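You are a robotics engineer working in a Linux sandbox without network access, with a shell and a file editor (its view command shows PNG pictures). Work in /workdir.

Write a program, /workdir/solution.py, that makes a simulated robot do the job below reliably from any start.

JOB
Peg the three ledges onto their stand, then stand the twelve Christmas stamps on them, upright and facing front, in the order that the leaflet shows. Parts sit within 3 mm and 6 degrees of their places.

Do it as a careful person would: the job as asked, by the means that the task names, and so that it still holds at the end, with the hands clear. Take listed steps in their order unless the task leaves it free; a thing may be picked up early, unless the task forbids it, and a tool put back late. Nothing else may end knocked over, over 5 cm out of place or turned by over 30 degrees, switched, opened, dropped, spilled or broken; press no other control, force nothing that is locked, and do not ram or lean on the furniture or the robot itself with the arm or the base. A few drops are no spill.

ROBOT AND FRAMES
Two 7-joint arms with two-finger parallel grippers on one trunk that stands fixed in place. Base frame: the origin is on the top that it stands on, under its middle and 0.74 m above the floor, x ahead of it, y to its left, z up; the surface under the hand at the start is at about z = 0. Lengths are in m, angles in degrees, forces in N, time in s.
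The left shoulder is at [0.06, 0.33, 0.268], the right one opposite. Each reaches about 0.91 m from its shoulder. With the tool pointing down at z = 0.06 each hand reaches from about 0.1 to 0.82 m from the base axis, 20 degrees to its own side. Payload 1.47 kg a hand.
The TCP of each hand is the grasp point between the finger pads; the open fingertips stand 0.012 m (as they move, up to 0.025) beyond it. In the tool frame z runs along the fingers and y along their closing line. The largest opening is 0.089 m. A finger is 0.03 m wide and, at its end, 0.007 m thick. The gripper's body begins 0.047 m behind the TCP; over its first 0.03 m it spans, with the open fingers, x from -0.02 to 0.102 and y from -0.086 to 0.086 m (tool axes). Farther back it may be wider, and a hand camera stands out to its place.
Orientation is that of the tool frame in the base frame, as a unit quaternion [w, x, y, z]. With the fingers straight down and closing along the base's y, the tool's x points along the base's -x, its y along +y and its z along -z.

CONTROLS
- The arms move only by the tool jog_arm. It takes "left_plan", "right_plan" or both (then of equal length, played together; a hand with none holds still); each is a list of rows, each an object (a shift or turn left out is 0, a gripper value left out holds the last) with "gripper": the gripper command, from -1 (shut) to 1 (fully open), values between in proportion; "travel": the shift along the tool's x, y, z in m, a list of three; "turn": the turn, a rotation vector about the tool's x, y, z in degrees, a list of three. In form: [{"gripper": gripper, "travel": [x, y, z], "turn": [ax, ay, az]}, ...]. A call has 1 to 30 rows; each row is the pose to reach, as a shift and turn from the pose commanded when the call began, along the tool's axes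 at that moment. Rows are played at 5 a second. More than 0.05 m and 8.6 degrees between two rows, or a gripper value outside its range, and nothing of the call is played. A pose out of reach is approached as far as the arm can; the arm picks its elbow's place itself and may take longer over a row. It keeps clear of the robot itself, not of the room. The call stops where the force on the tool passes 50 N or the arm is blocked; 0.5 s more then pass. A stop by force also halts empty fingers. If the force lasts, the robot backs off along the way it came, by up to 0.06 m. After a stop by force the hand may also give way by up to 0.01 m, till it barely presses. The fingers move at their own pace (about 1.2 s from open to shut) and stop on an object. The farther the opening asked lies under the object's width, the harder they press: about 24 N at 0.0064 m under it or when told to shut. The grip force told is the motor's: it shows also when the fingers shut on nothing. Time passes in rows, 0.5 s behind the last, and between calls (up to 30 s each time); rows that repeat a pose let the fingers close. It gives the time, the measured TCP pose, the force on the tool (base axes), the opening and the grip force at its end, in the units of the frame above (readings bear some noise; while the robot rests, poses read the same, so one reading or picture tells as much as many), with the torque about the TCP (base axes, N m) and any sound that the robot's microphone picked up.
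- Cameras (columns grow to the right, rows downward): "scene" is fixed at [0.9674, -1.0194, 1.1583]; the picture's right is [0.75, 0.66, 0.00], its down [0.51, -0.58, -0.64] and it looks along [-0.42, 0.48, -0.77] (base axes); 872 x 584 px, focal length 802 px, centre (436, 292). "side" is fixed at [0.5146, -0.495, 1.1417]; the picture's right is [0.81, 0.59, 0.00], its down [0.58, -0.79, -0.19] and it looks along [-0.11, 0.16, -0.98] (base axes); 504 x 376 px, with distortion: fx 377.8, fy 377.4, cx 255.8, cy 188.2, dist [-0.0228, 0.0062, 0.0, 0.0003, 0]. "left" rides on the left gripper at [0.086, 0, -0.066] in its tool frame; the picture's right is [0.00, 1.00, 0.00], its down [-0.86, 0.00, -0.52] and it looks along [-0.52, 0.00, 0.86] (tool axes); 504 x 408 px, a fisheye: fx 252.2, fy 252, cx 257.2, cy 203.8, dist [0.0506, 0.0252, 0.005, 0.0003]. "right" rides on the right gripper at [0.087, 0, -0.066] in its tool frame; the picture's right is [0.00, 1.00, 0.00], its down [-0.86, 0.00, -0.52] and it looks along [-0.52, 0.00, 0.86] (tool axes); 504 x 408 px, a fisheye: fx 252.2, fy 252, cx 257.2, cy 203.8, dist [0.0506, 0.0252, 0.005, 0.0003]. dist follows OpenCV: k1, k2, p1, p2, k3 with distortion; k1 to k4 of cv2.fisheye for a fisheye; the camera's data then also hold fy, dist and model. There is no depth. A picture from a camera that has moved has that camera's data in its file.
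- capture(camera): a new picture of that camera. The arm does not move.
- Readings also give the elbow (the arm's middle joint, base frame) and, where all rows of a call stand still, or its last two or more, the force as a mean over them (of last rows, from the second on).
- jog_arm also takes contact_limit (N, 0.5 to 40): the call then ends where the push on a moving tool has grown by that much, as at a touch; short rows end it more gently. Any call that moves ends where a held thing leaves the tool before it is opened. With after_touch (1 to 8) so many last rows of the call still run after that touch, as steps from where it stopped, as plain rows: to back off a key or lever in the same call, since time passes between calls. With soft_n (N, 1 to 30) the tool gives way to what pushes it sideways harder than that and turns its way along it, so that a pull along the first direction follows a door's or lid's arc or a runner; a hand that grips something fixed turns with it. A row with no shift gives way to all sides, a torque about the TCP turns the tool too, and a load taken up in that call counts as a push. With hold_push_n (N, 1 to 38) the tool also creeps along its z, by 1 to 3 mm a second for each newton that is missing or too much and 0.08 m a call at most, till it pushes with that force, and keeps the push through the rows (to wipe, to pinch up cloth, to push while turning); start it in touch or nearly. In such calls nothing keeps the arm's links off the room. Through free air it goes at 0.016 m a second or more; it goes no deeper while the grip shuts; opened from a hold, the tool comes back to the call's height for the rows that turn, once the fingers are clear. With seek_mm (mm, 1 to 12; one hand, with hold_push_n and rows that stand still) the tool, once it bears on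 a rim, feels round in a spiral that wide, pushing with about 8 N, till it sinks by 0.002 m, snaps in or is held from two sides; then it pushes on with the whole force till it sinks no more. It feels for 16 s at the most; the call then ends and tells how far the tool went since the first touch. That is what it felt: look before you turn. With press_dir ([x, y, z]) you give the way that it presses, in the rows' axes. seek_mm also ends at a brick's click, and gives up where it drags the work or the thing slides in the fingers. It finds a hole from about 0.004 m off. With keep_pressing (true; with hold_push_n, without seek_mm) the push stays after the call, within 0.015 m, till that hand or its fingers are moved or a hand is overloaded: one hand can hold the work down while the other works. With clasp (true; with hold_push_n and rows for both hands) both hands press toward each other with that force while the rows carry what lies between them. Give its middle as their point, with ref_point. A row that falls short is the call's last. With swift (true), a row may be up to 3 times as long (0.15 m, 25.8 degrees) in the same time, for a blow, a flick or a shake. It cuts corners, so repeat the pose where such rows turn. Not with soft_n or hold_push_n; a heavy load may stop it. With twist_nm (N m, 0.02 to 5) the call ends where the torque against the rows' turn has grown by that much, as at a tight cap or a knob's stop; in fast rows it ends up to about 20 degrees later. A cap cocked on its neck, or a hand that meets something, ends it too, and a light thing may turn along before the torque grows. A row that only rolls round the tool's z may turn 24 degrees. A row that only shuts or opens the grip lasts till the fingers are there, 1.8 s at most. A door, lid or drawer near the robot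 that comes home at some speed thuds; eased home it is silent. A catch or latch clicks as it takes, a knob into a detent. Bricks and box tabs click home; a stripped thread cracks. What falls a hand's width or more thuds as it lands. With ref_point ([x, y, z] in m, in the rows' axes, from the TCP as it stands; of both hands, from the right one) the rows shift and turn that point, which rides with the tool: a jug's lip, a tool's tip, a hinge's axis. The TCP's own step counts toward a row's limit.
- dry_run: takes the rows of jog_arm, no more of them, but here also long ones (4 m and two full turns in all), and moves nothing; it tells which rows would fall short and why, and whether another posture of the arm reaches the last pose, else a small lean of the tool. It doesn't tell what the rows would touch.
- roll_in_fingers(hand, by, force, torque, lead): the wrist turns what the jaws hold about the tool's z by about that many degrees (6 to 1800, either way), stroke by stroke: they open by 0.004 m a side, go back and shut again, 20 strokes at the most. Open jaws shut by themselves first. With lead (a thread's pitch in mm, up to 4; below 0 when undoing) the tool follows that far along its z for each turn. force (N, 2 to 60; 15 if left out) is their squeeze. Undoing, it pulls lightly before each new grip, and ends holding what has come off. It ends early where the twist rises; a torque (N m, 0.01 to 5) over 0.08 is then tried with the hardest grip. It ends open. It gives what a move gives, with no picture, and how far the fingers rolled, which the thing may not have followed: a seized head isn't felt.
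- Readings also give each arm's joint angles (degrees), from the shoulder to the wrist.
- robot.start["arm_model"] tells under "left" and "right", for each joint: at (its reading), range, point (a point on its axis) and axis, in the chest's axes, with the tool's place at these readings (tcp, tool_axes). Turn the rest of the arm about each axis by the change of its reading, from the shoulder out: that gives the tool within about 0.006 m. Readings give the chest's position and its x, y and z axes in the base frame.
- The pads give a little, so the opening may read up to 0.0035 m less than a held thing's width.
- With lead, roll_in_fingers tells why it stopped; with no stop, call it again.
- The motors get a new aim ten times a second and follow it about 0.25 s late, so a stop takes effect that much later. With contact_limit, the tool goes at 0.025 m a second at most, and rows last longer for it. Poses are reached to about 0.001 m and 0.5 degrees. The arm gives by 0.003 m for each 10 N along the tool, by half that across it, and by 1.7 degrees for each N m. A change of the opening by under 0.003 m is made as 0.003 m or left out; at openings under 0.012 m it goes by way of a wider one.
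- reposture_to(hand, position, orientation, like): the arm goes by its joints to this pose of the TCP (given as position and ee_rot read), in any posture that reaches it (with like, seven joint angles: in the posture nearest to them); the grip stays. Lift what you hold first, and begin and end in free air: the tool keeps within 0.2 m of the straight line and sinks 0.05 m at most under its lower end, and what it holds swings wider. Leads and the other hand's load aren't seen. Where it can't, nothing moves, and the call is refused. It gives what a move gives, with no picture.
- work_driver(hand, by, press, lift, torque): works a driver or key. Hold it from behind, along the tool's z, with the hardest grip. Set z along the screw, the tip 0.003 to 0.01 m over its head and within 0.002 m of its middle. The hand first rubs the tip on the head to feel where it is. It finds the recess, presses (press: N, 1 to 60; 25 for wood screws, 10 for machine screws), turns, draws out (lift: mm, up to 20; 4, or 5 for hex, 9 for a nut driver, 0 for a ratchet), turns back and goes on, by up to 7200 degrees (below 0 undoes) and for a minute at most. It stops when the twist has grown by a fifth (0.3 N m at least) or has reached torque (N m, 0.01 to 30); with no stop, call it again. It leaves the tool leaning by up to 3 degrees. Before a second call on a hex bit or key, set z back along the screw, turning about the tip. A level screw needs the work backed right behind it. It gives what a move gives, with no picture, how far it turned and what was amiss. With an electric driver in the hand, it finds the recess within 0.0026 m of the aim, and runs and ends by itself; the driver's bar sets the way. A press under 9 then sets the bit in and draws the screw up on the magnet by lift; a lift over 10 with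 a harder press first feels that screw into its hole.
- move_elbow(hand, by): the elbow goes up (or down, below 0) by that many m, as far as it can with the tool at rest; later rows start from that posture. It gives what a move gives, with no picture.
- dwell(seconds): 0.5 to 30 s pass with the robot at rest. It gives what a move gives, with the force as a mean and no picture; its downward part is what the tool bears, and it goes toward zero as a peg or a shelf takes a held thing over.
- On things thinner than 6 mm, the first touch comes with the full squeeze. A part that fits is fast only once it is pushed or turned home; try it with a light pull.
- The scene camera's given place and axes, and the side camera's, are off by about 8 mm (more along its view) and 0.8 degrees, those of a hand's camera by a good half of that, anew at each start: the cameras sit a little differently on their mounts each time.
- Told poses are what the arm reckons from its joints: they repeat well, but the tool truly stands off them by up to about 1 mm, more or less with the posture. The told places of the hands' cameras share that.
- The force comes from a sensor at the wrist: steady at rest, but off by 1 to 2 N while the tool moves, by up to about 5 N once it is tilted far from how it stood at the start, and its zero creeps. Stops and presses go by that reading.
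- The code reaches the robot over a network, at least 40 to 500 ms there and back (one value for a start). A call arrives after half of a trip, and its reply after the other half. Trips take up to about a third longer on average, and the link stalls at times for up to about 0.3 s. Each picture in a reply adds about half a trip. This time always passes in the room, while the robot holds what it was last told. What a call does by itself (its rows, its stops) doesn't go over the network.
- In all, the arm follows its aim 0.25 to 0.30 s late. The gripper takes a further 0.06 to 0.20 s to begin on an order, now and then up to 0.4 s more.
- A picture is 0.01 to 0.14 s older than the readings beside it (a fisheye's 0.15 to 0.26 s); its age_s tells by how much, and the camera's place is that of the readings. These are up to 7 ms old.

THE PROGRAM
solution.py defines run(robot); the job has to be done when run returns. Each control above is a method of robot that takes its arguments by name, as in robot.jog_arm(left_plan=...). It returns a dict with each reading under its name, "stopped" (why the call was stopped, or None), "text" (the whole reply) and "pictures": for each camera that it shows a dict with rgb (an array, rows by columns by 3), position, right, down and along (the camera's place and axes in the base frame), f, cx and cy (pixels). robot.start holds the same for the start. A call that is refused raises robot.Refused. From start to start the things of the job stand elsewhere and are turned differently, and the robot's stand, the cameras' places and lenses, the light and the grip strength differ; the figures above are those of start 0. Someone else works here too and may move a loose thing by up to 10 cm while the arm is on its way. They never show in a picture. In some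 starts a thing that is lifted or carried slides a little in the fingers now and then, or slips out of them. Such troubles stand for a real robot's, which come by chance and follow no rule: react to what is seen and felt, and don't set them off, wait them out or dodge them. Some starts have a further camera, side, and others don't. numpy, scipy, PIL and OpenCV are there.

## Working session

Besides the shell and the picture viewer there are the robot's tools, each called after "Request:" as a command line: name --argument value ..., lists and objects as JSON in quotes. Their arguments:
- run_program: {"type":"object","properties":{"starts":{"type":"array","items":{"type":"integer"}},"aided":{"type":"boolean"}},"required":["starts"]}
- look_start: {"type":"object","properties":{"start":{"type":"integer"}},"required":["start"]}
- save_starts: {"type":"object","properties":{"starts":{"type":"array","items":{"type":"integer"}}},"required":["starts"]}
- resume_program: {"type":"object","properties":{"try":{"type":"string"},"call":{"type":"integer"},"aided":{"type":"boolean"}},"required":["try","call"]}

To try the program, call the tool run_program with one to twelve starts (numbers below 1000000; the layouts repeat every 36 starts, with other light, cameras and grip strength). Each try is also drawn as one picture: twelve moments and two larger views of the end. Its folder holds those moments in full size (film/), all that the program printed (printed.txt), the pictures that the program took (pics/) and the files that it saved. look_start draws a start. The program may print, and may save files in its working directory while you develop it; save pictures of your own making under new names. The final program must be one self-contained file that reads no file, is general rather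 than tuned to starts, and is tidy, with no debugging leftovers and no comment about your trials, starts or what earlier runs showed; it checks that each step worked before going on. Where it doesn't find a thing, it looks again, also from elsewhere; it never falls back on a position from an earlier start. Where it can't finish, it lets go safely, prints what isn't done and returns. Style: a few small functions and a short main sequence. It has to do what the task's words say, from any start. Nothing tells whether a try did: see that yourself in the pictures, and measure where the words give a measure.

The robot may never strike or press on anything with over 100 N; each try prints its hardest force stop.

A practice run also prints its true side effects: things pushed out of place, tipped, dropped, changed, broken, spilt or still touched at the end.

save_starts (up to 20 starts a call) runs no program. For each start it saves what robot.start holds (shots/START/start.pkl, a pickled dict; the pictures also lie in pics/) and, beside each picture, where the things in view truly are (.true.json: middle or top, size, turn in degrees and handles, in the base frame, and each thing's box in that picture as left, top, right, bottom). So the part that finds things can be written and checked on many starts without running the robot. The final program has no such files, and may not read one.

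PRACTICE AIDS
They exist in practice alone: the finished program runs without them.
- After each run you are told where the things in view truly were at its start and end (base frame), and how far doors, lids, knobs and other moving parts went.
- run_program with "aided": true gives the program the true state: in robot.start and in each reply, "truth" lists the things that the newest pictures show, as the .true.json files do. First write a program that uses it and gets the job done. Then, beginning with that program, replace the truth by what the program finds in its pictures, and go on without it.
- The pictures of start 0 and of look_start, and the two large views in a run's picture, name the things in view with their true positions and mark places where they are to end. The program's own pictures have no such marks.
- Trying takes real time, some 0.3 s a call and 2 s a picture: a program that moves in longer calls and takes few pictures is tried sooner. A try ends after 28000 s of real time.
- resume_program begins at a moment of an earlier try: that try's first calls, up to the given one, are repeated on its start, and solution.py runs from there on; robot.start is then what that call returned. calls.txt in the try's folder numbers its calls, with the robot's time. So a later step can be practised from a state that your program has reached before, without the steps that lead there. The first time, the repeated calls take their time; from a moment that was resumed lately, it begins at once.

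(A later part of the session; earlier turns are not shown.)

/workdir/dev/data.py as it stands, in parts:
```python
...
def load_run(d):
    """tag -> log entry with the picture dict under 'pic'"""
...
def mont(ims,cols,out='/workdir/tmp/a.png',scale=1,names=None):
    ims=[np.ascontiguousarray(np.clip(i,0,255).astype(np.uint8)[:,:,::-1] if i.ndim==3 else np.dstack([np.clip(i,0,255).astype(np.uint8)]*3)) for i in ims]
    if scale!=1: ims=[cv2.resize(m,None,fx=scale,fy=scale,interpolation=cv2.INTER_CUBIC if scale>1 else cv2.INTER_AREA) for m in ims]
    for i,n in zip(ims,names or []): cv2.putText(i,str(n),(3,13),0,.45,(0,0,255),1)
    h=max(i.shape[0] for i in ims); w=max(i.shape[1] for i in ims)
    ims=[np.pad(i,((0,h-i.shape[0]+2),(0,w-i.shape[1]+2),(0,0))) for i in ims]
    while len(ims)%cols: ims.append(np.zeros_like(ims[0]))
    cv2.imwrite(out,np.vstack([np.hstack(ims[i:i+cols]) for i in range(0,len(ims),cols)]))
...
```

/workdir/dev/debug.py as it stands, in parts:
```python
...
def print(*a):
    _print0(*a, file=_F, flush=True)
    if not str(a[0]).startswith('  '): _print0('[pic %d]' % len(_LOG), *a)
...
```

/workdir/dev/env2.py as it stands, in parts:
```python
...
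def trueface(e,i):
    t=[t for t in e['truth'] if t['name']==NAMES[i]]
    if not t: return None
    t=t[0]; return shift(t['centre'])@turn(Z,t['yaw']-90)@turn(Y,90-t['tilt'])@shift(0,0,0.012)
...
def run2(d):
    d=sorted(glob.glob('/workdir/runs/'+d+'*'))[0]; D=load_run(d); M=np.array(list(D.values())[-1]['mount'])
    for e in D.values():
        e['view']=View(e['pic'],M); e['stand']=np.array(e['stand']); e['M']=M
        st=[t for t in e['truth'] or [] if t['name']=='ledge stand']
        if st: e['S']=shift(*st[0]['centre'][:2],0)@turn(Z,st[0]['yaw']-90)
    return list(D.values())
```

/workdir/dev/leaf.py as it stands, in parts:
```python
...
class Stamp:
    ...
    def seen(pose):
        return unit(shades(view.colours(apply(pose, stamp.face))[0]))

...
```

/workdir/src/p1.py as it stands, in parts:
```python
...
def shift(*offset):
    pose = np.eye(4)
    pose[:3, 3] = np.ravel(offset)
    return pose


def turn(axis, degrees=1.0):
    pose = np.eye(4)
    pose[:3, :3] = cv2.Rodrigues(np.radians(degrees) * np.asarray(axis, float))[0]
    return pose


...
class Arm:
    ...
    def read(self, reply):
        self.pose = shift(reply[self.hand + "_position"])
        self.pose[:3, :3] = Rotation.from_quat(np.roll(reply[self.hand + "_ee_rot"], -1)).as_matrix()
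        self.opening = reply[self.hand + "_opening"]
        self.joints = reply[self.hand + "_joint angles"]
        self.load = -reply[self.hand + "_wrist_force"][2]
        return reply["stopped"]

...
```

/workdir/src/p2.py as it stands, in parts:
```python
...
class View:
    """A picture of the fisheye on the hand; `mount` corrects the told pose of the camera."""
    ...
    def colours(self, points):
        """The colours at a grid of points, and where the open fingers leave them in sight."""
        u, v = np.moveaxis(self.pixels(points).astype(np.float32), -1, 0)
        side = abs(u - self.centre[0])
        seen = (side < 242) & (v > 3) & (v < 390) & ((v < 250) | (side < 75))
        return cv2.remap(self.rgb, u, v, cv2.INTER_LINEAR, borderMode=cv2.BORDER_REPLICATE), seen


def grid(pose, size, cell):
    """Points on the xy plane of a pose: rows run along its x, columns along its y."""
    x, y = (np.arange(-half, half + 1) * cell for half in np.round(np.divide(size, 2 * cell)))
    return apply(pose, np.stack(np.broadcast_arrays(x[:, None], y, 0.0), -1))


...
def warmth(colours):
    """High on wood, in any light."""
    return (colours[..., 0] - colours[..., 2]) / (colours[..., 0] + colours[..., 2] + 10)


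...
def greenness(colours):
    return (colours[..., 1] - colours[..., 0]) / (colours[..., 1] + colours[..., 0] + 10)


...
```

Request:
run_program --starts '[28,29,30,31,32,33,35,0]' --aided true

```text
start 28: the program ran to its end; ended at 378 s after 182 calls; force stops 1, the hardest at 50 N; side effects: none; picture: runs/019_start28/film.png
truly, at the start (base frame, m): ledge stand middle [0.277, -0.265, 0.07], turned 90.0 degrees; stamp ledge middle [0.538, -0.269, 0.015], turned 90.0 degrees; stamp ledge middle [0.472, -0.265, 0.015], turned 90.0 degrees; stamp ledge middle [0.406, -0.261, 0.015], turned 90.0 degrees; sled stamp middle [0.313, -0.527, 0.023], turned 84.0 degrees; robin stamp middle [0.487, 0.083, 0.023], turned 91.0 degrees; drum stamp middle [0.4, -0.527, 0.023], turned 91.0 degrees; bow stamp middle [0.487, -0.613, 0.023], turned 96.0 degrees; cocoa stamp middle [0.4, -0.613, 0.023], turned 91.0 degrees; wool hat stamp middle [0.313, 0.083, 0.023], turned 92.0 degrees; pudding stamp middle [0.487, -0.527, 0.023], turned 96.0 degrees; skate stamp middle [0.487, -0.003, 0.023], turned 95.0 degrees; snowman stamp middle [0.4, 0.083, 0.023], turned 84.0 degrees; candy cane stamp middle [0.4, -0.003, 0.023], turned 96.0 degrees; cottage stamp middle [0.313, -0.613, 0.023], turned 91.0 degrees; lantern stamp middle [0.313, -0.003, 0.023], turned 90.0 degrees
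truly, at the end (base frame, m): ledge stand middle [0.3, -0.245, 0.07], turned 90.0 degrees; stamp ledge middle [0.301, -0.245, 0.08], turned 90.0 degrees; stamp ledge middle [0.355, -0.246, 0.035], turned 90.0 degrees; stamp ledge middle [0.247, -0.245, 0.125], turned 90.0 degrees; sled stamp middle [0.313, -0.527, 0.023], turned 84.0 degrees; robin stamp middle [0.487, 0.083, 0.023], turned 91.0 degrees; drum stamp middle [0.4, -0.527, 0.023], turned 91.0 degrees; bow stamp middle [0.487, -0.613, 0.023], turned 96.0 degrees; cocoa stamp middle [0.4, -0.613, 0.023], turned 91.0 degrees; wool hat stamp middle [0.313, 0.083, 0.023], turned 92.0 degrees; pudding stamp middle [0.487, -0.527, 0.023], turned 96.0 degrees; skate stamp middle [0.487, -0.003, 0.023], turned 95.0 degrees; snowman stamp middle [0.4, 0.083, 0.023], turned 84.0 degrees; candy cane stamp middle [0.4, -0.003, 0.023], turned 96.0 degrees; cottage stamp middle [0.313, -0.613, 0.023], turned 91.0 degrees; lantern stamp middle [0.313, -0.003, 0.023], turned 90.0 degrees
[pic 27] 1 n row 2 (right hand): the held thing left the tool;  2 [(238, -24, 15, 90.0, 0), (55, -1, 35, 90.0, 0), (106, -16, 15, 90.0, 0)]
[pic 40] 0 n row 6 (right hand): the force on the tool passed   1 [(0, 0, 80, 90.0, 0), (54, -1, 35, 90.0, 0), (134, -15, 15, 90.0, 0)]
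[pic 46] END cpu 42.374001000999996

start 29: the program ran to its end; ended at 299 s after 168 calls; force stops 0; side effects: none; picture: runs/019_start29/film.png
truly, at the start (base frame, m): ledge stand middle [0.327, -0.265, 0.07], turned 90.0 degrees; stamp ledge middle [0.588, -0.269, 0.015], turned 90.0 degrees; stamp ledge middle [0.522, -0.265, 0.015], turned 90.0 degrees; stamp ledge middle [0.456, -0.261, 0.015], turned 90.0 degrees; sled stamp middle [0.363, -0.527, 0.023], turned 84.0 degrees; robin stamp middle [0.537, 0.083, 0.023], turned 91.0 degrees; drum stamp middle [0.45, -0.527, 0.023], turned 91.0 degrees; bow stamp middle [0.537, -0.613, 0.023], turned 96.0 degrees; cocoa stamp middle [0.45, -0.613, 0.023], turned 91.0 degrees; wool hat stamp middle [0.363, 0.083, 0.023], turned 92.0 degrees; pudding stamp middle [0.537, -0.527, 0.023], turned 96.0 degrees; skate stamp middle [0.537, -0.003, 0.023], turned 95.0 degrees; snowman stamp middle [0.45, 0.083, 0.023], turned 84.0 degrees; candy cane stamp middle [0.45, -0.003, 0.023], turned 96.0 degrees; cottage stamp middle [0.363, -0.613, 0.023], turned 91.0 degrees; lantern stamp middle [0.363, -0.003, 0.023], turned 90.0 degrees
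truly, at the end (base frame, m): ledge stand middle [0.327, -0.265, 0.07], turned 90.0 degrees; stamp ledge middle [0.328, -0.266, 0.08], turned 90.0 degrees; stamp ledge middle [0.383, -0.266, 0.035], turned 90.0 degrees; stamp ledge middle [0.274, -0.266, 0.125], turned 90.0 degrees; sled stamp middle [0.363, -0.527, 0.023], turned 84.0 degrees; robin stamp middle [0.537, 0.083, 0.023], turned 91.0 degrees; drum stamp middle [0.45, -0.527, 0.023], turned 91.0 degrees; bow stamp middle [0.537, -0.613, 0.023], turned 96.0 degrees; cocoa stamp middle [0.45, -0.613, 0.023], turned 91.0 degrees; wool hat stamp middle [0.363, 0.083, 0.023], turned 92.0 degrees; pudding stamp middle [0.537, -0.527, 0.023], turned 96.0 degrees; skate stamp middle [0.537, -0.003, 0.023], turned 95.0 degrees; snowman stamp middle [0.45, 0.083, 0.023], turned 84.0 degrees; candy cane stamp middle [0.45, -0.003, 0.023], turned 96.0 degrees; cottage stamp middle [0.363, -0.613, 0.023], turned 91.0 degrees; lantern stamp middle [0.363, -0.003, 0.023], turned 90.0 degrees
[pic 15] peg_ledge 2: it does not go down into its place
[pic 37] 0  on 0 [(0, 0, 80, 90.0, 0), (55, 0, 35, 90.0, 0), (-54, 0, 125, 90.0, 0)]
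[pic 37] END cpu 37.347174876

start 30: the program ran to its end; ended at 287 s after 147 calls; force stops 0; side effects: none; picture: runs/019_start30/film.png
truly, at the start (base frame, m): ledge stand middle [0.327, -0.265, 0.07], turned 90.0 degrees; stamp ledge middle [0.588, -0.269, 0.015], turned 90.0 degrees; stamp ledge middle [0.522, -0.265, 0.015], turned 90.0 degrees; stamp ledge middle [0.456, -0.261, 0.015], turned 90.0 degrees; sled stamp middle [0.363, -0.527, 0.023], turned 84.0 degrees; robin stamp middle [0.537, 0.083, 0.023], turned 91.0 degrees; drum stamp middle [0.45, -0.527, 0.023], turned 91.0 degrees; bow stamp middle [0.537, -0.613, 0.023], turned 96.0 degrees; cocoa stamp middle [0.45, -0.613, 0.023], turned 91.0 degrees; wool hat stamp middle [0.363, 0.083, 0.023], turned 92.0 degrees; pudding stamp middle [0.537, -0.527, 0.023], turned 96.0 degrees; skate stamp middle [0.537, -0.003, 0.023], turned 95.0 degrees; snowman stamp middle [0.45, 0.083, 0.023], turned 84.0 degrees; candy cane stamp middle [0.45, -0.003, 0.023], turned 96.0 degrees; cottage stamp middle [0.363, -0.613, 0.023], turned 91.0 degrees; lantern stamp middle [0.363, -0.003, 0.023], turned 90.0 degrees
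truly, at the end (base frame, m): ledge stand middle [0.327, -0.265, 0.07], turned 90.0 degrees; stamp ledge middle [0.329, -0.266, 0.08], turned 90.0 degrees; stamp ledge middle [0.383, -0.266, 0.035], turned 90.0 degrees; stamp ledge middle [0.275, -0.266, 0.125], turned 90.0 degrees; sled stamp middle [0.363, -0.527, 0.023], turned 84.0 degrees; robin stamp middle [0.537, 0.083, 0.023], turned 91.0 degrees; drum stamp middle [0.45, -0.527, 0.023], turned 91.0 degrees; bow stamp middle [0.537, -0.613, 0.023], turned 96.0 degrees; cocoa stamp middle [0.45, -0.613, 0.023], turned 91.0 degrees; wool hat stamp middle [0.363, 0.083, 0.023], turned 92.0 degrees; pudding stamp middle [0.537, -0.527, 0.023], turned 96.0 degrees; skate stamp middle [0.537, -0.003, 0.023], turned 95.0 degrees; snowman stamp middle [0.45, 0.083, 0.023], turned 84.0 degrees; candy cane stamp middle [0.45, -0.003, 0.023], turned 96.0 degrees; cottage stamp middle [0.363, -0.613, 0.023], turned 91.0 degrees; lantern stamp middle [0.363, -0.003, 0.023], turned 90.0 degrees
[pic 30] 0 drop at [130.  10. 177.] tilt 0  1 [(1, -1, 80, 90.0, 0), (55, -1, 35, 90.0, 0), (126, 4, 15, 90.0, 0)]
[pic 37] END cpu 37.648430282

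start 31: the program ran to its end; ended at 400 s after 222 calls; force stops 0; side effects: none; picture: runs/019_start31/film.png
truly, at the start (base frame, m): ledge stand middle [0.327, -0.265, 0.07], turned 90.0 degrees; stamp ledge middle [0.588, -0.269, 0.015], turned 90.0 degrees; stamp ledge middle [0.522, -0.265, 0.015], turned 90.0 degrees; stamp ledge middle [0.456, -0.261, 0.015], turned 90.0 degrees; sled stamp middle [0.363, -0.527, 0.023], turned 84.0 degrees; robin stamp middle [0.537, 0.083, 0.023], turned 91.0 degrees; drum stamp middle [0.45, -0.527, 0.023], turned 91.0 degrees; bow stamp middle [0.537, -0.613, 0.023], turned 96.0 degrees; cocoa stamp middle [0.45, -0.613, 0.023], turned 91.0 degrees; wool hat stamp middle [0.363, 0.083, 0.023], turned 92.0 degrees; pudding stamp middle [0.537, -0.527, 0.023], turned 96.0 degrees; skate stamp middle [0.537, -0.003, 0.023], turned 95.0 degrees; snowman stamp middle [0.45, 0.083, 0.023], turned 84.0 degrees; candy cane stamp middle [0.45, -0.003, 0.023], turned 96.0 degrees; cottage stamp middle [0.363, -0.613, 0.023], turned 91.0 degrees; lantern stamp middle [0.363, -0.003, 0.023], turned 90.0 degrees
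truly, at the end (base frame, m): ledge stand middle [0.327, -0.265, 0.07], turned 90.0 degrees; stamp ledge middle [0.327, -0.264, 0.08], turned 90.0 degrees; stamp ledge middle [0.382, -0.265, 0.035], turned 90.0 degrees; stamp ledge middle [0.274, -0.265, 0.125], turned 90.0 degrees; sled stamp middle [0.363, -0.527, 0.023], turned 84.0 degrees; robin stamp middle [0.537, 0.083, 0.023], turned 91.0 degrees; drum stamp middle [0.45, -0.527, 0.023], turned 91.0 degrees; bow stamp middle [0.537, -0.613, 0.023], turned 96.0 degrees; cocoa stamp middle [0.45, -0.613, 0.023], turned 91.0 degrees; wool hat stamp middle [0.363, 0.083, 0.023], turned 92.0 degrees; pudding stamp middle [0.537, -0.527, 0.023], turned 96.0 degrees; skate stamp middle [0.537, -0.003, 0.023], turned 95.0 degrees; snowman stamp middle [0.45, 0.083, 0.023], turned 84.0 degrees; candy cane stamp middle [0.45, -0.003, 0.023], turned 96.0 degrees; cottage stamp middle [0.363, -0.613, 0.023], turned 91.0 degrees; lantern stamp middle [0.363, -0.003, 0.023], turned 90.0 degrees
[pic 18] 2 drop at [195.   4.  87.] tilt -0  3 [(261, -3, 15, 90.0, 0), (194, 2, 15, 90.0, 0), (129, 5, 15, 90.0, 0)]
[pic 31] 1 drop at [260.   2. 131.] tilt -0  2 [(259, -6, 15, 90.0, 0), (55, 0, 35, 90.0, 0), (129, 4, 15, 90.0, 0)]
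[pic 44] 0 drop at [-17.   5. 176.] tilt -0  1 [(1, 1, 80, 90.0, 0), (56, 0, 35, 90.0, 0), (138, 4, 15, 92.0, 180)]
[pic 46] peg_ledge 0: the ledge has moved
[pic 54] END cpu 40.362321079

start 32: the program ran to its end; ended at 288 s after 144 calls; force stops 0; side effects: none; picture: runs/019_start32/film.png
truly, at the start (base frame, m): ledge stand middle [0.333, -0.229, 0.07], turned 90.0 degrees; stamp ledge middle [0.594, -0.233, 0.015], turned 90.0 degrees; stamp ledge middle [0.528, -0.229, 0.015], turned 90.0 degrees; stamp ledge middle [0.462, -0.225, 0.015], turned 90.0 degrees; sled stamp middle [0.369, -0.491, 0.023], turned 84.0 degrees; robin stamp middle [0.543, 0.119, 0.023], turned 91.0 degrees; drum stamp middle [0.456, -0.491, 0.023], turned 91.0 degrees; bow stamp middle [0.543, -0.577, 0.023], turned 96.0 degrees; cocoa stamp middle [0.456, -0.577, 0.023], turned 91.0 degrees; wool hat stamp middle [0.369, 0.119, 0.023], turned 92.0 degrees; pudding stamp middle [0.543, -0.491, 0.023], turned 96.0 degrees; skate stamp middle [0.543, 0.033, 0.023], turned 95.0 degrees; snowman stamp middle [0.456, 0.119, 0.023], turned 84.0 degrees; candy cane stamp middle [0.456, 0.033, 0.023], turned 96.0 degrees; cottage stamp middle [0.369, -0.577, 0.023], turned 91.0 degrees; lantern stamp middle [0.369, 0.033, 0.023], turned 90.0 degrees
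truly, at the end (base frame, m): ledge stand middle [0.333, -0.229, 0.07], turned 90.0 degrees; stamp ledge middle [0.334, -0.229, 0.08], turned 90.0 degrees; stamp ledge middle [0.388, -0.229, 0.035], turned 90.0 degrees; stamp ledge middle [0.28, -0.229, 0.125], turned 90.0 degrees; sled stamp middle [0.369, -0.491, 0.023], turned 84.0 degrees; robin stamp middle [0.543, 0.119, 0.023], turned 91.0 degrees; drum stamp middle [0.456, -0.491, 0.023], turned 91.0 degrees; bow stamp middle [0.543, -0.577, 0.023], turned 96.0 degrees; cocoa stamp middle [0.456, -0.577, 0.023], turned 91.0 degrees; wool hat stamp middle [0.369, 0.119, 0.023], turned 92.0 degrees; pudding stamp middle [0.543, -0.491, 0.023], turned 96.0 degrees; skate stamp middle [0.543, 0.033, 0.023], turned 95.0 degrees; snowman stamp middle [0.456, 0.119, 0.023], turned 84.0 degrees; candy cane stamp middle [0.456, 0.033, 0.023], turned 96.0 degrees; cottage stamp middle [0.369, -0.577, 0.023], turned 91.0 degrees; lantern stamp middle [0.369, 0.033, 0.023], turned 90.0 degrees
[pic 30] 0 n row 5 (right hand): the held thing left the tool;  1 [(1, 0, 80, 90.0, 0), (55, 0, 35, 90.0, 0), (127, 4, 15, 90.0, 0)]
[pic 37] END cpu 37.659005668000006

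start 33: the program crashed; ended at 216 s after 104 calls; force stops 0; side effects: none; picture: runs/019_start33/film.png
truly, at the start (base frame, m): ledge stand middle [0.33, -0.281, 0.07], turned 90.0 degrees; stamp ledge middle [0.591, -0.286, 0.015], turned 90.0 degrees; stamp ledge middle [0.525, -0.282, 0.015], turned 90.0 degrees; stamp ledge middle [0.459, -0.277, 0.015], turned 90.0 degrees; sled stamp middle [0.365, -0.543, 0.023], turned 84.0 degrees; robin stamp middle [0.542, 0.066, 0.023], turned 90.0 degrees; drum stamp middle [0.452, -0.543, 0.023], turned 91.0 degrees; bow stamp middle [0.538, -0.63, 0.023], turned 96.0 degrees; cocoa stamp middle [0.451, -0.629, 0.023], turned 91.0 degrees; wool hat stamp middle [0.368, 0.067, 0.023], turned 92.0 degrees; pudding stamp middle [0.539, -0.544, 0.023], turned 96.0 degrees; skate stamp middle [0.542, -0.02, 0.023], turned 94.0 degrees; snowman stamp middle [0.455, 0.067, 0.023], turned 83.0 degrees; candy cane stamp middle [0.455, -0.019, 0.023], turned 95.0 degrees; cottage stamp middle [0.364, -0.629, 0.023], turned 91.0 degrees; lantern stamp middle [0.368, -0.019, 0.023], turned 90.0 degrees
truly, at the end (base frame, m): ledge stand middle [0.33, -0.281, 0.07], turned 90.0 degrees; stamp ledge middle [0.381, -0.283, 0.05], turned 90.0 degrees; stamp ledge middle [0.386, -0.282, 0.035], turned 90.0 degrees; stamp ledge middle [0.459, -0.277, 0.015], turned 90.0 degrees; sled stamp middle [0.365, -0.543, 0.023], turned 84.0 degrees; robin stamp middle [0.542, 0.066, 0.023], turned 90.0 degrees; drum stamp middle [0.452, -0.543, 0.023], turned 91.0 degrees; bow stamp middle [0.538, -0.63, 0.023], turned 96.0 degrees; cocoa stamp middle [0.451, -0.629, 0.023], turned 91.0 degrees; wool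 hat stamp middle [0.368, 0.067, 0.023], turned 92.0 degrees; pudding stamp middle [0.539, -0.544, 0.023], turned 96.0 degrees; skate stamp middle [0.542, -0.02, 0.023], turned 94.0 degrees; snowman stamp middle [0.455, 0.067, 0.023], turned 83.0 degrees; candy cane stamp middle [0.455, -0.019, 0.023], turned 95.0 degrees; cottage stamp middle [0.364, -0.629, 0.023], turned 91.0 degrees; lantern stamp middle [0.368, -0.019, 0.023], turned 90.0 degrees
Traceback (most recent call last):
  File "solution.py", line 949, in run
    t0 = _time.process_time(); _run0(_Proxy(robot)); print('END cpu', _time.process_time() - t0)
                               ~~~~~^^^^^^^^^^^^^^^
  File "solution.py", line 985, in _run0
    on = ledge_is_on(bench, row); bench.look(bench.table @ FRONT); v = bench.look(bench.table @ MIDDLE)
  File "solution.py", line 724, in ledge_is_on
    views, (x, z) = measure_stand(bench), STEPS[row]
                    ~~~~~~~~~~~~~^^^^^^^
  File "solution.py", line 601, in measure_stand
    raise Trouble("the stand's pegs were not found")
<run_path>.Trouble: the stand's pegs were not found

start 35: the program ran to its end; ended at 268 s after 131 calls; force stops 0; side effects: none; picture: runs/019_start35/film.png
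truly, at the start (base frame, m): ledge stand middle [0.282, -0.228, 0.07], turned 90.0 degrees; stamp ledge middle [0.543, -0.231, 0.015], turned 90.0 degrees; stamp ledge middle [0.477, -0.227, 0.015], turned 90.0 degrees; stamp ledge middle [0.41, -0.223, 0.015], turned 90.0 degrees; sled stamp middle [0.319, -0.49, 0.023], turned 85.0 degrees; robin stamp middle [0.49, 0.121, 0.023], turned 91.0 degrees; drum stamp middle [0.406, -0.489, 0.023], turned 91.0 degrees; bow stamp middle [0.493, -0.575, 0.023], turned 96.0 degrees; cocoa stamp middle [0.406, -0.575, 0.023], turned 91.0 degrees; wool hat stamp middle [0.316, 0.12, 0.023], turned 92.0 degrees; pudding stamp middle [0.493, -0.489, 0.023], turned 96.0 degrees; skate stamp middle [0.49, 0.035, 0.023], turned 95.0 degrees; snowman stamp middle [0.403, 0.121, 0.023], turned 84.0 degrees; candy cane stamp middle [0.403, 0.035, 0.023], turned 96.0 degrees; cottage stamp middle [0.319, -0.576, 0.023], turned 92.0 degrees; lantern stamp middle [0.316, 0.034, 0.023], turned 90.0 degrees
truly, at the end (base frame, m): ledge stand middle [0.282, -0.228, 0.07], turned 90.0 degrees; stamp ledge middle [0.283, -0.227, 0.08], turned 90.0 degrees; stamp ledge middle [0.337, -0.227, 0.035], turned 90.0 degrees; stamp ledge middle [0.228, -0.228, 0.125], turned 90.0 degrees; sled stamp middle [0.319, -0.49, 0.023], turned 85.0 degrees; robin stamp middle [0.49, 0.121, 0.023], turned 91.0 degrees; drum stamp middle [0.406, -0.489, 0.023], turned 91.0 degrees; bow stamp middle [0.493, -0.575, 0.023], turned 96.0 degrees; cocoa stamp middle [0.406, -0.575, 0.023], turned 91.0 degrees; wool hat stamp middle [0.316, 0.12, 0.023], turned 92.0 degrees; pudding stamp middle [0.493, -0.489, 0.023], turned 96.0 degrees; skate stamp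 middle [0.49, 0.035, 0.023], turned 95.0 degrees; snowman stamp middle [0.403, 0.121, 0.023], turned 84.0 degrees; candy cane stamp middle [0.403, 0.035, 0.023], turned 96.0 degrees; cottage stamp middle [0.319, -0.576, 0.023], turned 92.0 degrees; lantern stamp middle [0.316, 0.034, 0.023], turned 90.0 degrees
[pic 31] 0 drop at [-53.   6. 169.] tilt 0 on 0 [(1, 0, 80, 90.0, 0), (55, 0, 35, 90.0, 0), (-54, 0, 125, 90.0, 0)]
[pic 31] END cpu 36.540680307

start 0: the program ran to its end; ended at 431 s after 215 calls; force stops 0; side effects: none; picture: runs/019_start0/film.png
truly, at the start (base frame, m): ledge stand middle [0.327, -0.315, 0.07], turned 90.0 degrees; stamp ledge middle [0.588, -0.319, 0.015], turned 90.0 degrees; stamp ledge middle [0.522, -0.315, 0.015], turned 90.0 degrees; stamp ledge middle [0.456, -0.311, 0.015], turned 90.0 degrees; sled stamp middle [0.363, -0.577, 0.023], turned 84.0 degrees; robin stamp middle [0.537, 0.033, 0.023], turned 91.0 degrees; drum stamp middle [0.45, -0.577, 0.023], turned 91.0 degrees; bow stamp middle [0.537, -0.663, 0.023], turned 96.0 degrees; cocoa stamp middle [0.45, -0.663, 0.023], turned 91.0 degrees; wool hat stamp middle [0.363, 0.033, 0.023], turned 92.0 degrees; pudding stamp middle [0.537, -0.577, 0.023], turned 96.0 degrees; skate stamp middle [0.537, -0.053, 0.023], turned 95.0 degrees; snowman stamp middle [0.45, 0.033, 0.023], turned 84.0 degrees; candy cane stamp middle [0.45, -0.053, 0.023], turned 96.0 degrees; cottage stamp middle [0.363, -0.663, 0.023], turned 91.0 degrees; lantern stamp middle [0.363, -0.053, 0.023], turned 90.0 degrees
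truly, at the end (base frame, m): ledge stand middle [0.327, -0.315, 0.07], turned 90.0 degrees; stamp ledge middle [0.328, -0.315, 0.08], turned 90.0 degrees; stamp ledge middle [0.382, -0.315, 0.035], turned 90.0 degrees; stamp ledge middle [0.448, -0.311, 0.015], turned 94.0 degrees; sled stamp middle [0.363, -0.577, 0.023], turned 84.0 degrees; robin stamp middle [0.537, 0.033, 0.023], turned 91.0 degrees; drum stamp middle [0.45, -0.577, 0.023], turned 91.0 degrees; bow stamp middle [0.537, -0.663, 0.023], turned 96.0 degrees; cocoa stamp middle [0.45, -0.663, 0.023], turned 91.0 degrees; wool hat stamp middle [0.363, 0.033, 0.023], turned 92.0 degrees; pudding stamp middle [0.537, -0.577, 0.023], turned 96.0 degrees; skate stamp middle [0.537, -0.053, 0.023], turned 95.0 degrees; snowman stamp middle [0.45, 0.033, 0.023], turned 84.0 degrees; candy cane stamp middle [0.45, -0.053, 0.023], turned 96.0 degrees; cottage stamp middle [0.363, -0.663, 0.023], turned 91.0 degrees; lantern stamp middle [0.363, -0.053, 0.023], turned 90.0 degrees
[pic 31] 0 drop at [-53.   5. 169.] tilt 0  1 [(0, 0, 80, 90.0, 0), (54, -1, 35, 90.0, 0), (120, 3, 15, 94.0, 180)]
[pic 34] peg_ledge 0: the fingers have no room at any ledge
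[pic 39] peg_ledge 0: the fingers have no room at any ledge
[pic 44] peg_ledge 0: the fingers have no room at any ledge
[pic 46] END cpu 40.078323342
```

```bash
cd /workdir && for r in 019_start28 019_start32 018_start22; do grep -B4 "^  (.*held thing left" runs/$r/dbg.txt | grep "^  (" | cut -c1-120; echo; done; echo ---28; grep -n "TRUTH ledge" runs/019_start28/dbg.txt; grep -B12 -A3 "^  (.*passed 50" runs/019_start28/dbg.txt | cut -c1-190; echo ---29; grep -B34 "does not go down" runs/019_start29/dbg.txt | grep -v "pick_ledge" | cut -c1-130 | awk 'NR<14 || NR>26'
```

```text
  (76 t=171 jog_ peg_ledge/pick_ledge/take/feel/go/call) [ 538.4 -262.9   36. ] F[0.2, 0.0, 0.1] o=0.0497 q[ 25  32  -2 
  (77 t=173 jog_ peg_ledge/pick_ledge/take/grip/go/call) [ 538.5 -262.8   35.9] F[0.2, 0.0, 0.3] o=0.0359 q[ 25  32  -2 
  (79 t=175 jog_ peg_ledge/lift/carry/go/call) [ 538.6 -262.8   56.4] F[-0.1, -0.1, -0.1] o=0.0032 q[ 25  29  -2 112 -40

  (93 t=195 jog_ peg_ledge/pick_ledge/take/grip/go/call) [ 461.9 -219.4   36.5] F[0.7, -1.3, 0.3] o=0.0359 q[ 32  25  -1
  (95 t=196 jog_ peg_ledge/lift/carry/go/call) [ 461.5 -219.8   56.2] F[0.4, -1.4, -0.9] o=0.0359 q[ 32  22  -1 122 -37 
  (96 t=198 jog_ peg_ledge/carry/go/call) [ 461.2 -219.7  170.6] F[0.4, -1.2, -0.4] o=0.0000 q[ 33   9   0 119 -33  78 1

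  (349 t=812 jog_ stand_stamp/pick_stamp/take/feel/go/call) [475.8  -3.7  39.7] F[-0.8, 1.5, -0.9] o=0.0616 q[  42   22 
  (350 t=814 jog_ stand_stamp/pick_stamp/take/grip/go/call) [475.8  -3.7  39.8] F[-0.8, 1.5, -0.7] o=0.0449 q[  42   22 
  (352 t=817 jog_ stand_stamp/lift/carry/go/call) [475.1  -4.2  89.3] F[-0.6, 1.5, -1.4] o=0.0304 q[ 41  14   2 132 -99 

---28
13:    TRUTH ledge stand [0.277, -0.265, 0.07] -> [0.3, -0.245, 0.07] 90.0 0
---29
    search shows [-0.4  0.4 -0. ] score 0.81
  (44 t=97 jog_ peg_ledge/lift/carry/go/call) [ 521.8 -259.7   56.8] F[-0.1, 0.0, -1.1] o=0.0360 q[ 26  27  -2 115 -40  63 141]  
  (45 t=98 jog_ peg_ledge/carry/go/call) [ 521.7 -259.3   86.4] F[0.2, 0.4, -0.9] o=0.0360 q[ 26  24  -2 115 -39  66 138]  
  (46 t=100 jog_ peg_ledge/carry/go/call) [ 418.3 -259.8   86.4] F[0.1, 0.2, -0.7] o=0.0360 q[ 29  10   1 135 -38  64 146]  
  [pic 014 call 47] peg_ledge/look
    search shows [ 0.  4. -0.] score 0.80
    search shows [-0.8 -3.2  0. ] score 0.86
  (48 t=102 jog_ peg_ledge/carry/go/call) [ 381.8 -259.    79.7] F[0.1, 0.1, -0.9] o=0.0360 q[ 30   6   2 141 -38  63 149]  
  (49 t=103 jog_ peg_ledge/set_in/go/call) [ 382.3 -259.    78. ] F[0.1, 0.1, -0.6] o=0.0360 q[ 30   6   2 141 -38  63 149]  
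  (50 t=105 jog_ peg_ledge/set_in/feel/go/call) [ 382.4 -258.9   60.1] F[-0.4, -0.1, 1.5] o=0.0360 q[ 30   9   2 141 -39  61 151] 
  (51 t=106 jog_ peg_ledge/set_in/feel/go/call) [ 382.4 -258.9   60. ] F[-0.5, -0.1, 1.1] o=0.0360 q[ 30   9   2 141 -39  61 151] 
  (52 t=107 jog_ peg_ledge/set_in/go/call) [ 382.  -259.1   64.3] F[0.1, 0.1, -0.8] o=0.0360 q[ 30   8   2 141 -39  61 151]  
  (53 t=108 jog_ peg_ledge/set_in/go/call) [ 379.9 -259.7   77.9] F[-0.1, -0.5, -0.9] o=0.0360 q[ 30   6   2 141 -38  63 149]  
  (67 t=126 jog_ peg_ledge/set_in/feel/go/call) [ 382.3 -259.4   72.3] F[0.5, -2.3, -1.0] o=0.0360 q[ 30   7   2 141 -38  63 150] 
  (68 t=128 jog_ peg_ledge/set_in/feel/go/call) [ 382.2 -259.4   60.9] F[0.1, -0.2, -1.0] o=0.0360 q[ 30   9   2 141 -39  61 151] 
  (69 t=129 jog_ peg_ledge/set_in/feel/go/call) [ 382.4 -259.5   60. ] F[-1.3, -2.1, 1.2] o=0.0360 q[ 30   9   2 141 -39  61 151] 
  (70 t=130 jog_ peg_ledge/set_in/feel/go/call) [ 382.5 -259.5   59.9] F[-1.3, -1.7, 0.8] o=0.0360 q[ 30   9   2 141 -39  61 151] 
  (71 t=131 jog_ peg_ledge/set_in/go/call) [ 381.6 -259.    63.4] F[0.2, -2.4, -1.4] o=0.0360 q[ 30   9   2 141 -39  62 151]  
peg_ledge 2: it does not go down into its place
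```

```bash
cd /workdir && grep -B12 -A7 "^  (.*force on the tool" runs/019_start28/dbg.txt | cut -c1-150; python dev/data.py runs/019_start33 3 1 ; 
```

```text
  (131 t=278 repo peg_ledge/pick_ledge/choose_ledge/draw_forward/travel/swing) [ 415.3 -260.7  113.6] F[-0.2, -0.1, -0.1] o=0.0888 q[  7 -10   4 148  
  (132 t=280 jog_ peg_ledge/pick_ledge/choose_ledge/draw_forward/go/call) [ 415.1 -259.9   51.8] F[-0.1, -0.1, 0.0] o=0.0000 q[  7   0   4 151   0  29
  (133 t=282 jog_ peg_ledge/pick_ledge/choose_ledge/draw_forward/feel/go/call) [ 415.4 -259.9   43.5] F[-0.2, -0.3, 0.0] o=0.0000 q[  7   2   4 151   
  (134 t=284 jog_ peg_ledge/pick_ledge/choose_ledge/draw_forward/go/call) [ 435.  -260.3   43.7] F[-0.2, -0.2, -0.1] o=0.0000 q[  6   4   4 148  -1  2
  (135 t=285 jog_ peg_ledge/pick_ledge/choose_ledge/draw_forward/go/call) [ 434.6 -260.4  113.7] F[-0.2, -0.2, -0.1] o=0.0000 q[  6  -7   4 145   1  4
  (136 t=288 repo peg_ledge/pick_ledge/choose_ledge/look/travel/swing) [ 481.5 -266.3  199.6] F[-0.3, -0.1, -0.3] o=0.0000 q[ 10  -6  -1 129   0  57  
  (137 t=291 jog_ peg_ledge/pick_ledge/choose_ledge/look/go/call) [ 481.5 -266.3  200.1] F[-0.2, -0.2, -0.2] o=0.0888 q[ 10  -6  -1 129   0  57  10]  
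  [pic 035 call 138] peg_ledge/pick_ledge/choose_ledge/look
    search find_ledges [-1.2 -0.9  0. ] score 0.60
  (139 t=294 repo peg_ledge/pick_ledge/choose_ledge/draw_forward/travel/swing) [ 427.3 -260.9  113.4] F[-0.1, -0.1, -0.1] o=0.0888 q[  5  -8   6 146  
  (140 t=296 jog_ peg_ledge/pick_ledge/choose_ledge/draw_forward/go/call) [ 427.3 -260.1   51.3] F[-0.2, -0.1, -0.1] o=0.0000 q[  5   2   6 149   0  2
  (141 t=298 jog_ peg_ledge/pick_ledge/choose_ledge/draw_forward/feel/go/call) [ 427.1 -260.6   43.4] F[-0.7, -0.4, 0.6] o=0.0000 q[  5   3   6 149  -
  (142 t=300 jog_ peg_ledge/pick_ledge/choose_ledge/draw_forward/go/call) [ 437.7 -260.3   44.4] F[0.0, -0.5, 0.5] o=0.0000 q[  5   5   5 147  -1  28 
  (143 t=302 jog_ back_off/go/call) [ 438.  -260.3   43.5] F[-0.3, 0.0, 0.1] o=0.0000 q[  5   5   5 147  -1  28 101]  ['stops so far: 1, the hardest a
  (144 t=304 jog_ back_off/let_go/grip/go/call) [ 437.8 -260.    44.2] F[-1.2, -0.2, 2.3] o=0.0097 q[  5   5   5 147  -1  28 101]  ['stops so far: 1, 
  (145 t=306 jog_ back_off/let_go/go/call) [ 437.7 -260.4  103.9] F[-0.4, -0.1, -0.3] o=0.0100 q[  5  -4   6 145   1  40 100]  ['stops so far: 1, the 
  (146 t=311 repo ledge_is_on/measure_stand/look/travel/swing) [ 360.5 -154.9  179.6] F[-0.4, -0.2, -0.3] o=0.0100 q[ 19 -26   0 154  32  48 -93]  ['s
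  (147 t=313 jog_ ledge_is_on/measure_stand/look/go/call) [ 360.7 -154.7  179.7] F[-0.2, -0.1, 0.0] o=0.0888 q[ 19 -26   0 154  32  48 -93]  ['stops s
  [pic 036 call 148] ledge_is_on/measure_stand/look
  (149 t=319 repo ledge_is_on/measure_stand/look/travel/swing) [ 349.5 -325.   180.1] F[-0.4, 0.0, 0.1] o=0.0888 q[ 19 -25   2 151 -29  68 126]  ['sto
['000', '001', '002', '003', '004', '005', '006', '007', '008', '009', '010', '011', '012', '013', '014', '015', '016', '017', '018', '019', '020', '021', '022', '023', '024', '025', '026', '027', '028']
```

```bash
cd /workdir && grep "\[pic" runs/019_start33/dbg.txt | sed -n '19,26p' | cut -c1-80; cat > dev/t3.py <<'E'
exec(open('/workdir/dev/env2.py').read())
L=run2('019_start33'); ims=[L[k]['pic']['rgb'] for k in (20,21,22)]
L=run2('019_start31'); ims+=[L[k]['pic']['rgb'] for k in (43,45,52)]
mont(ims,3)
print([ (t['centre'],t['tilt']) for t in L[-1]['truth'] if t['name']=='stamp ledge'])
E
python dev/t3.py
```

```text
  [pic 018 call 66] peg_ledge/pick_ledge/look
  [pic 019 call 69] peg_ledge/pick_ledge/look
  [pic 020 call 80] ledge_is_on/measure_stand/look
  [pic 021 call 83] ledge_is_on/measure_stand/look
  [pic 022 call 86] ledge_is_on/measure_stand/glance_at_stand/look
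  [pic 023 call 89] ledge_is_on/measure_stand/look
  [pic 024 call 92] ledge_is_on/measure_stand/look
  [pic 025 call 95] ledge_is_on/measure_stand/glance_at_stand/look
[([0.327, -0.264, 0.08], 0), ([0.382, -0.265, 0.035], 0), ([0.274, -0.265, 0.125], 180)]
```

View /workdir/tmp/a.png

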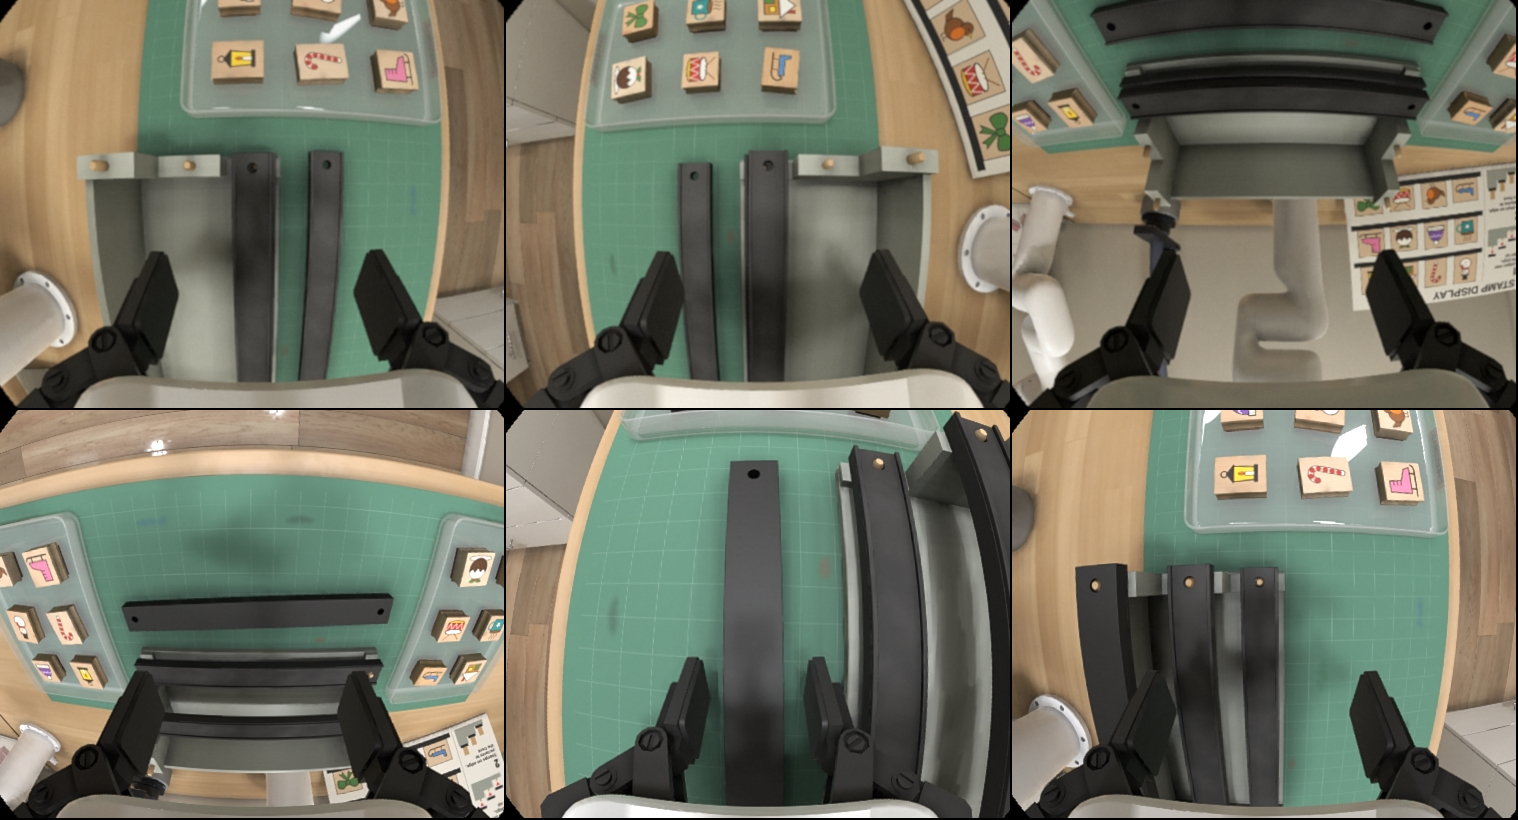

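```bash
cd /workdir && cat > dev/t3.py <<'E'
exec(open('/workdir/dev/env2.py').read())
import matplotlib; matplotlib.use('Agg'); import matplotlib.pyplot as plt
fig,ax=plt.subplots(2,1,figsize=(13,8)); n=0
for d in sorted(glob.glob('/workdir/runs/01[689]_*')):
    D=load_run(d); L=list(D.values()); M=np.array(L[-1]['mount']); seen=set()
    for k,e in enumerate(L):
        which=0 if e['who']=='peg_ledge/pick_ledge/look' and e['opening']>0.04 else 1 if e['who'].endswith('choose_ledge/look') else None
        if which is None: continue
        ts=[t for t in e['truth'] if t['name']=='stamp ledge' and t['centre'][2]<0.02]
        if not ts: continue
        t=min(ts,key=lambda t:np.linalg.norm(np.subtract(t['centre'],e['pose'][:3,3]))) if which==0 else min(ts,key=lambda t:t['centre'][0])
        if (which,t['tilt']) in seen: continue
        seen.add((which,t['tilt']))
        P=shift(*t['centre'][:2],0.022)@turn(Z,t['yaw']-90); v=View(e['pic'],M)
        g=np.log(v.colours(grid(P@shift(0,-0.04*(1-which),0),(0.056,0.05),0.0004))[0].mean((1,2))+3)
        g-=np.median(g[50:90]); up=t['tilt']==0
        ax[which].plot(np.arange(-70,71)*0.4,g,'b' if up else 'r',lw=.5 if up else 2)
for a in ax: a.set_ylim(-0.7,0.7); a.grid()
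plt.tight_layout(); plt.savefig('/workdir/tmp/a.png',dpi=80)
E
python dev/t3.py
```

```text
Traceback (most recent call last):
  File "/workdir/dev/t3.py", line 2, in <module>
    import matplotlib; matplotlib.use('Agg'); import matplotlib.pyplot as plt
    ^^^^^^^^^^^^^^^^^
ModuleNotFoundError: No module named 'matplotlib'
```

View /workdir/tmp/a.png

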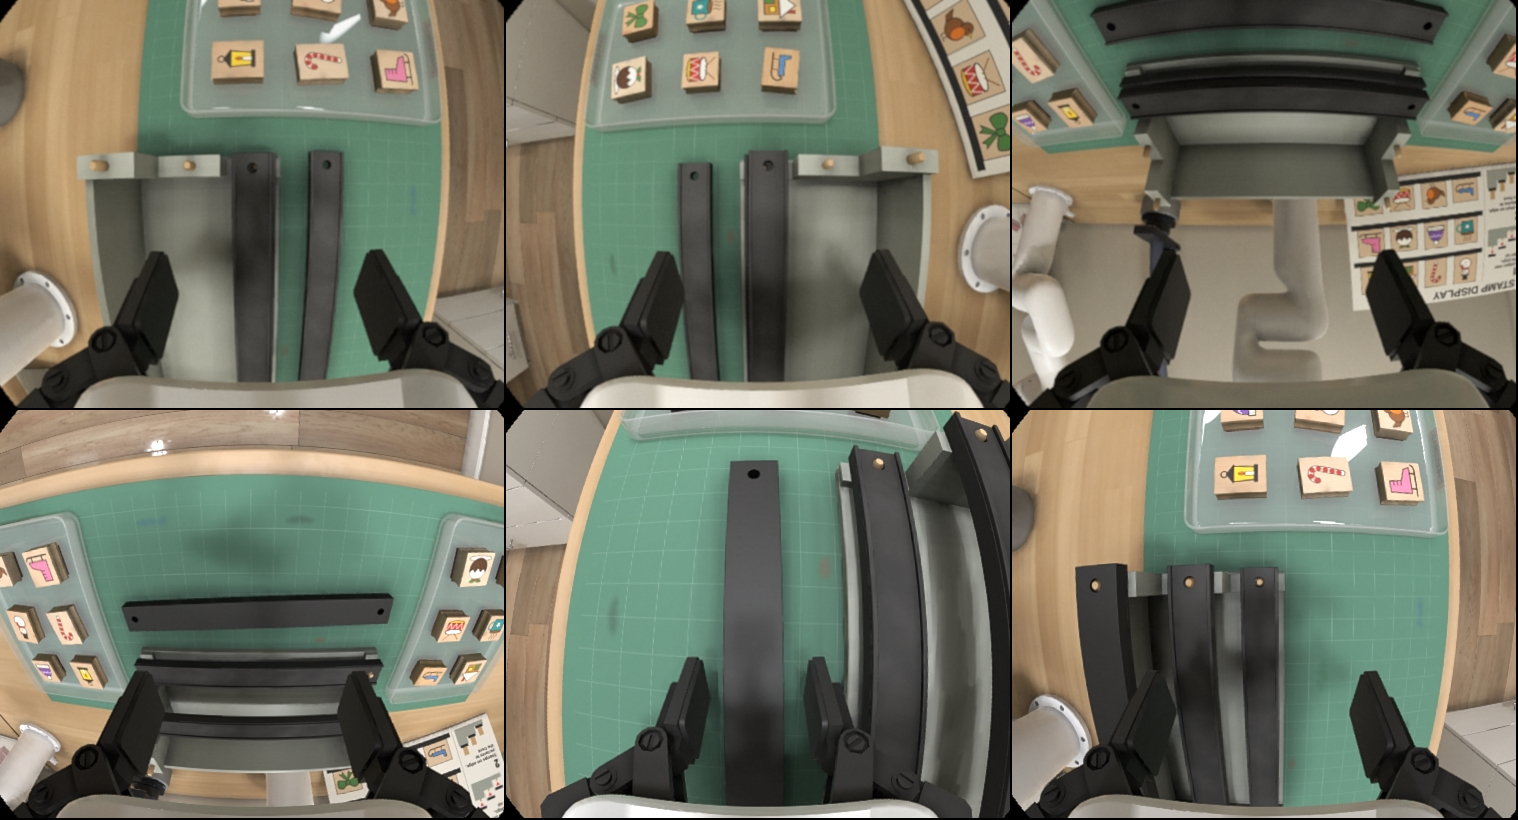

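```bash
cd /workdir && python - <<'E'
s=open('dev/t3.py').read()
s=s.replace("import matplotlib; matplotlib.use('Agg'); import matplotlib.pyplot as plt\nfig,ax=plt.subplots(2,1,figsize=(13,8)); n=0","im=np.full((600,1000,3),255,np.uint8)")
s=s.replace("ax[which].plot(np.arange(-70,71)*0.4,g,'b' if up else 'r',lw=.5 if up else 2)","cv2.polylines(im,[np.c_[500+np.arange(-70,71)*7,which*300+120-g.clip(-.8,.55)*210].astype(np.int32)],False,(200,80,0) if up else (0,0,255),1 if up else 2)")
s=s[:s.index('for a in ax')]+"for x in (-18,-16,16,18): cv2.line(im,(int(500+x*17.5),0),(int(500+x*17.5),600),(0,150,0),1)\ncv2.imwrite('/workdir/tmp/b.png',im)\n"
open('dev/t3.py','w').write(s)
E
python dev/t3.py
```

```text
(no output)
```

View /workdir/tmp/b.png

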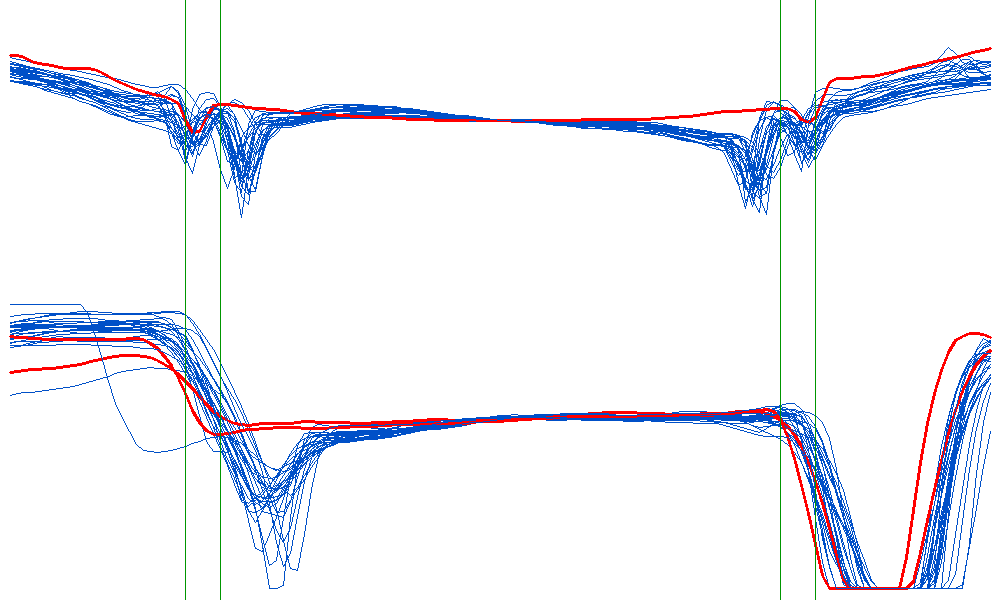

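```bash
cd /workdir && cat > dev/t3.py <<'E'
exec(open('/workdir/dev/env2.py').read())
R=[]
for d in sorted(glob.glob('/workdir/runs/01[6789]_*')):
    D=load_run(d); L=list(D.values()); M=np.array(L[-1]['mount'])
    if len(L)<12: continue
    e=[e for e in L if e['who'].endswith('choose_ledge/look')][0]; v=View(e['pic'],M); S=np.array(e['stand'])
    a=L[3]; va=View(a['pic'],M); P=trueface(a,7); f=View(L[0]['pic'],M)
    def col(v,P,size): return np.median(v.colours(grid(P,size,0.001))[0].reshape(-1,3),0)
    cs=[col(va,P@shift(0,-0.0195,0),(0.03,0.002)), col(va,P@shift(-0.0235,0,-0.008)@turn(Y,90),(0.006,0.03)), col(v,S@shift(0.03,0,0.012),(0.03,0.05)), col(f,S@shift(-0.07,0,0.06)@turn(Y,90),(0.05,0.2)), col(v,S@shift(0.195,0,0.019),(0.01,0.1)), col(va,S@shift(0.123,0.305,0.011),(0.2,0.02)), col(v,S@shift(0.16,0,0.007),(0.005,0.1))]
    R.append([[warmth(c) for c in cs],[-greenness(c) for c in cs]])
R=np.array(R); print('wood side standfloor standback ledge tray mat')
for k in (0,1):
    print(R[:,k].min(0),R[:,k].max(0)); D=R[:,k]-R[:,k,2:3]; print(' rel',D.min(0),D.max(0))
E
python dev/t3.py
```

```text
wood side standfloor standback ledge tray mat
[ 0.09  0.04 -0.02  0.   -0.06 -0.06 -0.13] [0.2  0.2  0.14 0.17 0.15 0.11 0.04]
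 rel [ 0.07  0.03  0.    0.02 -0.11 -0.05 -0.13] [ 0.12  0.1   0.    0.04  0.01 -0.01 -0.02]
[ 0.03 -0.   -0.03 -0.03 -0.14 -0.06 -0.18] [0.08 0.07 0.04 0.05 0.06 0.02 0.01]
 rel [ 0.02  0.02  0.   -0.   -0.14 -0.03 -0.16] [0.07 0.06 0.   0.01 0.02 0.   0.01]
```

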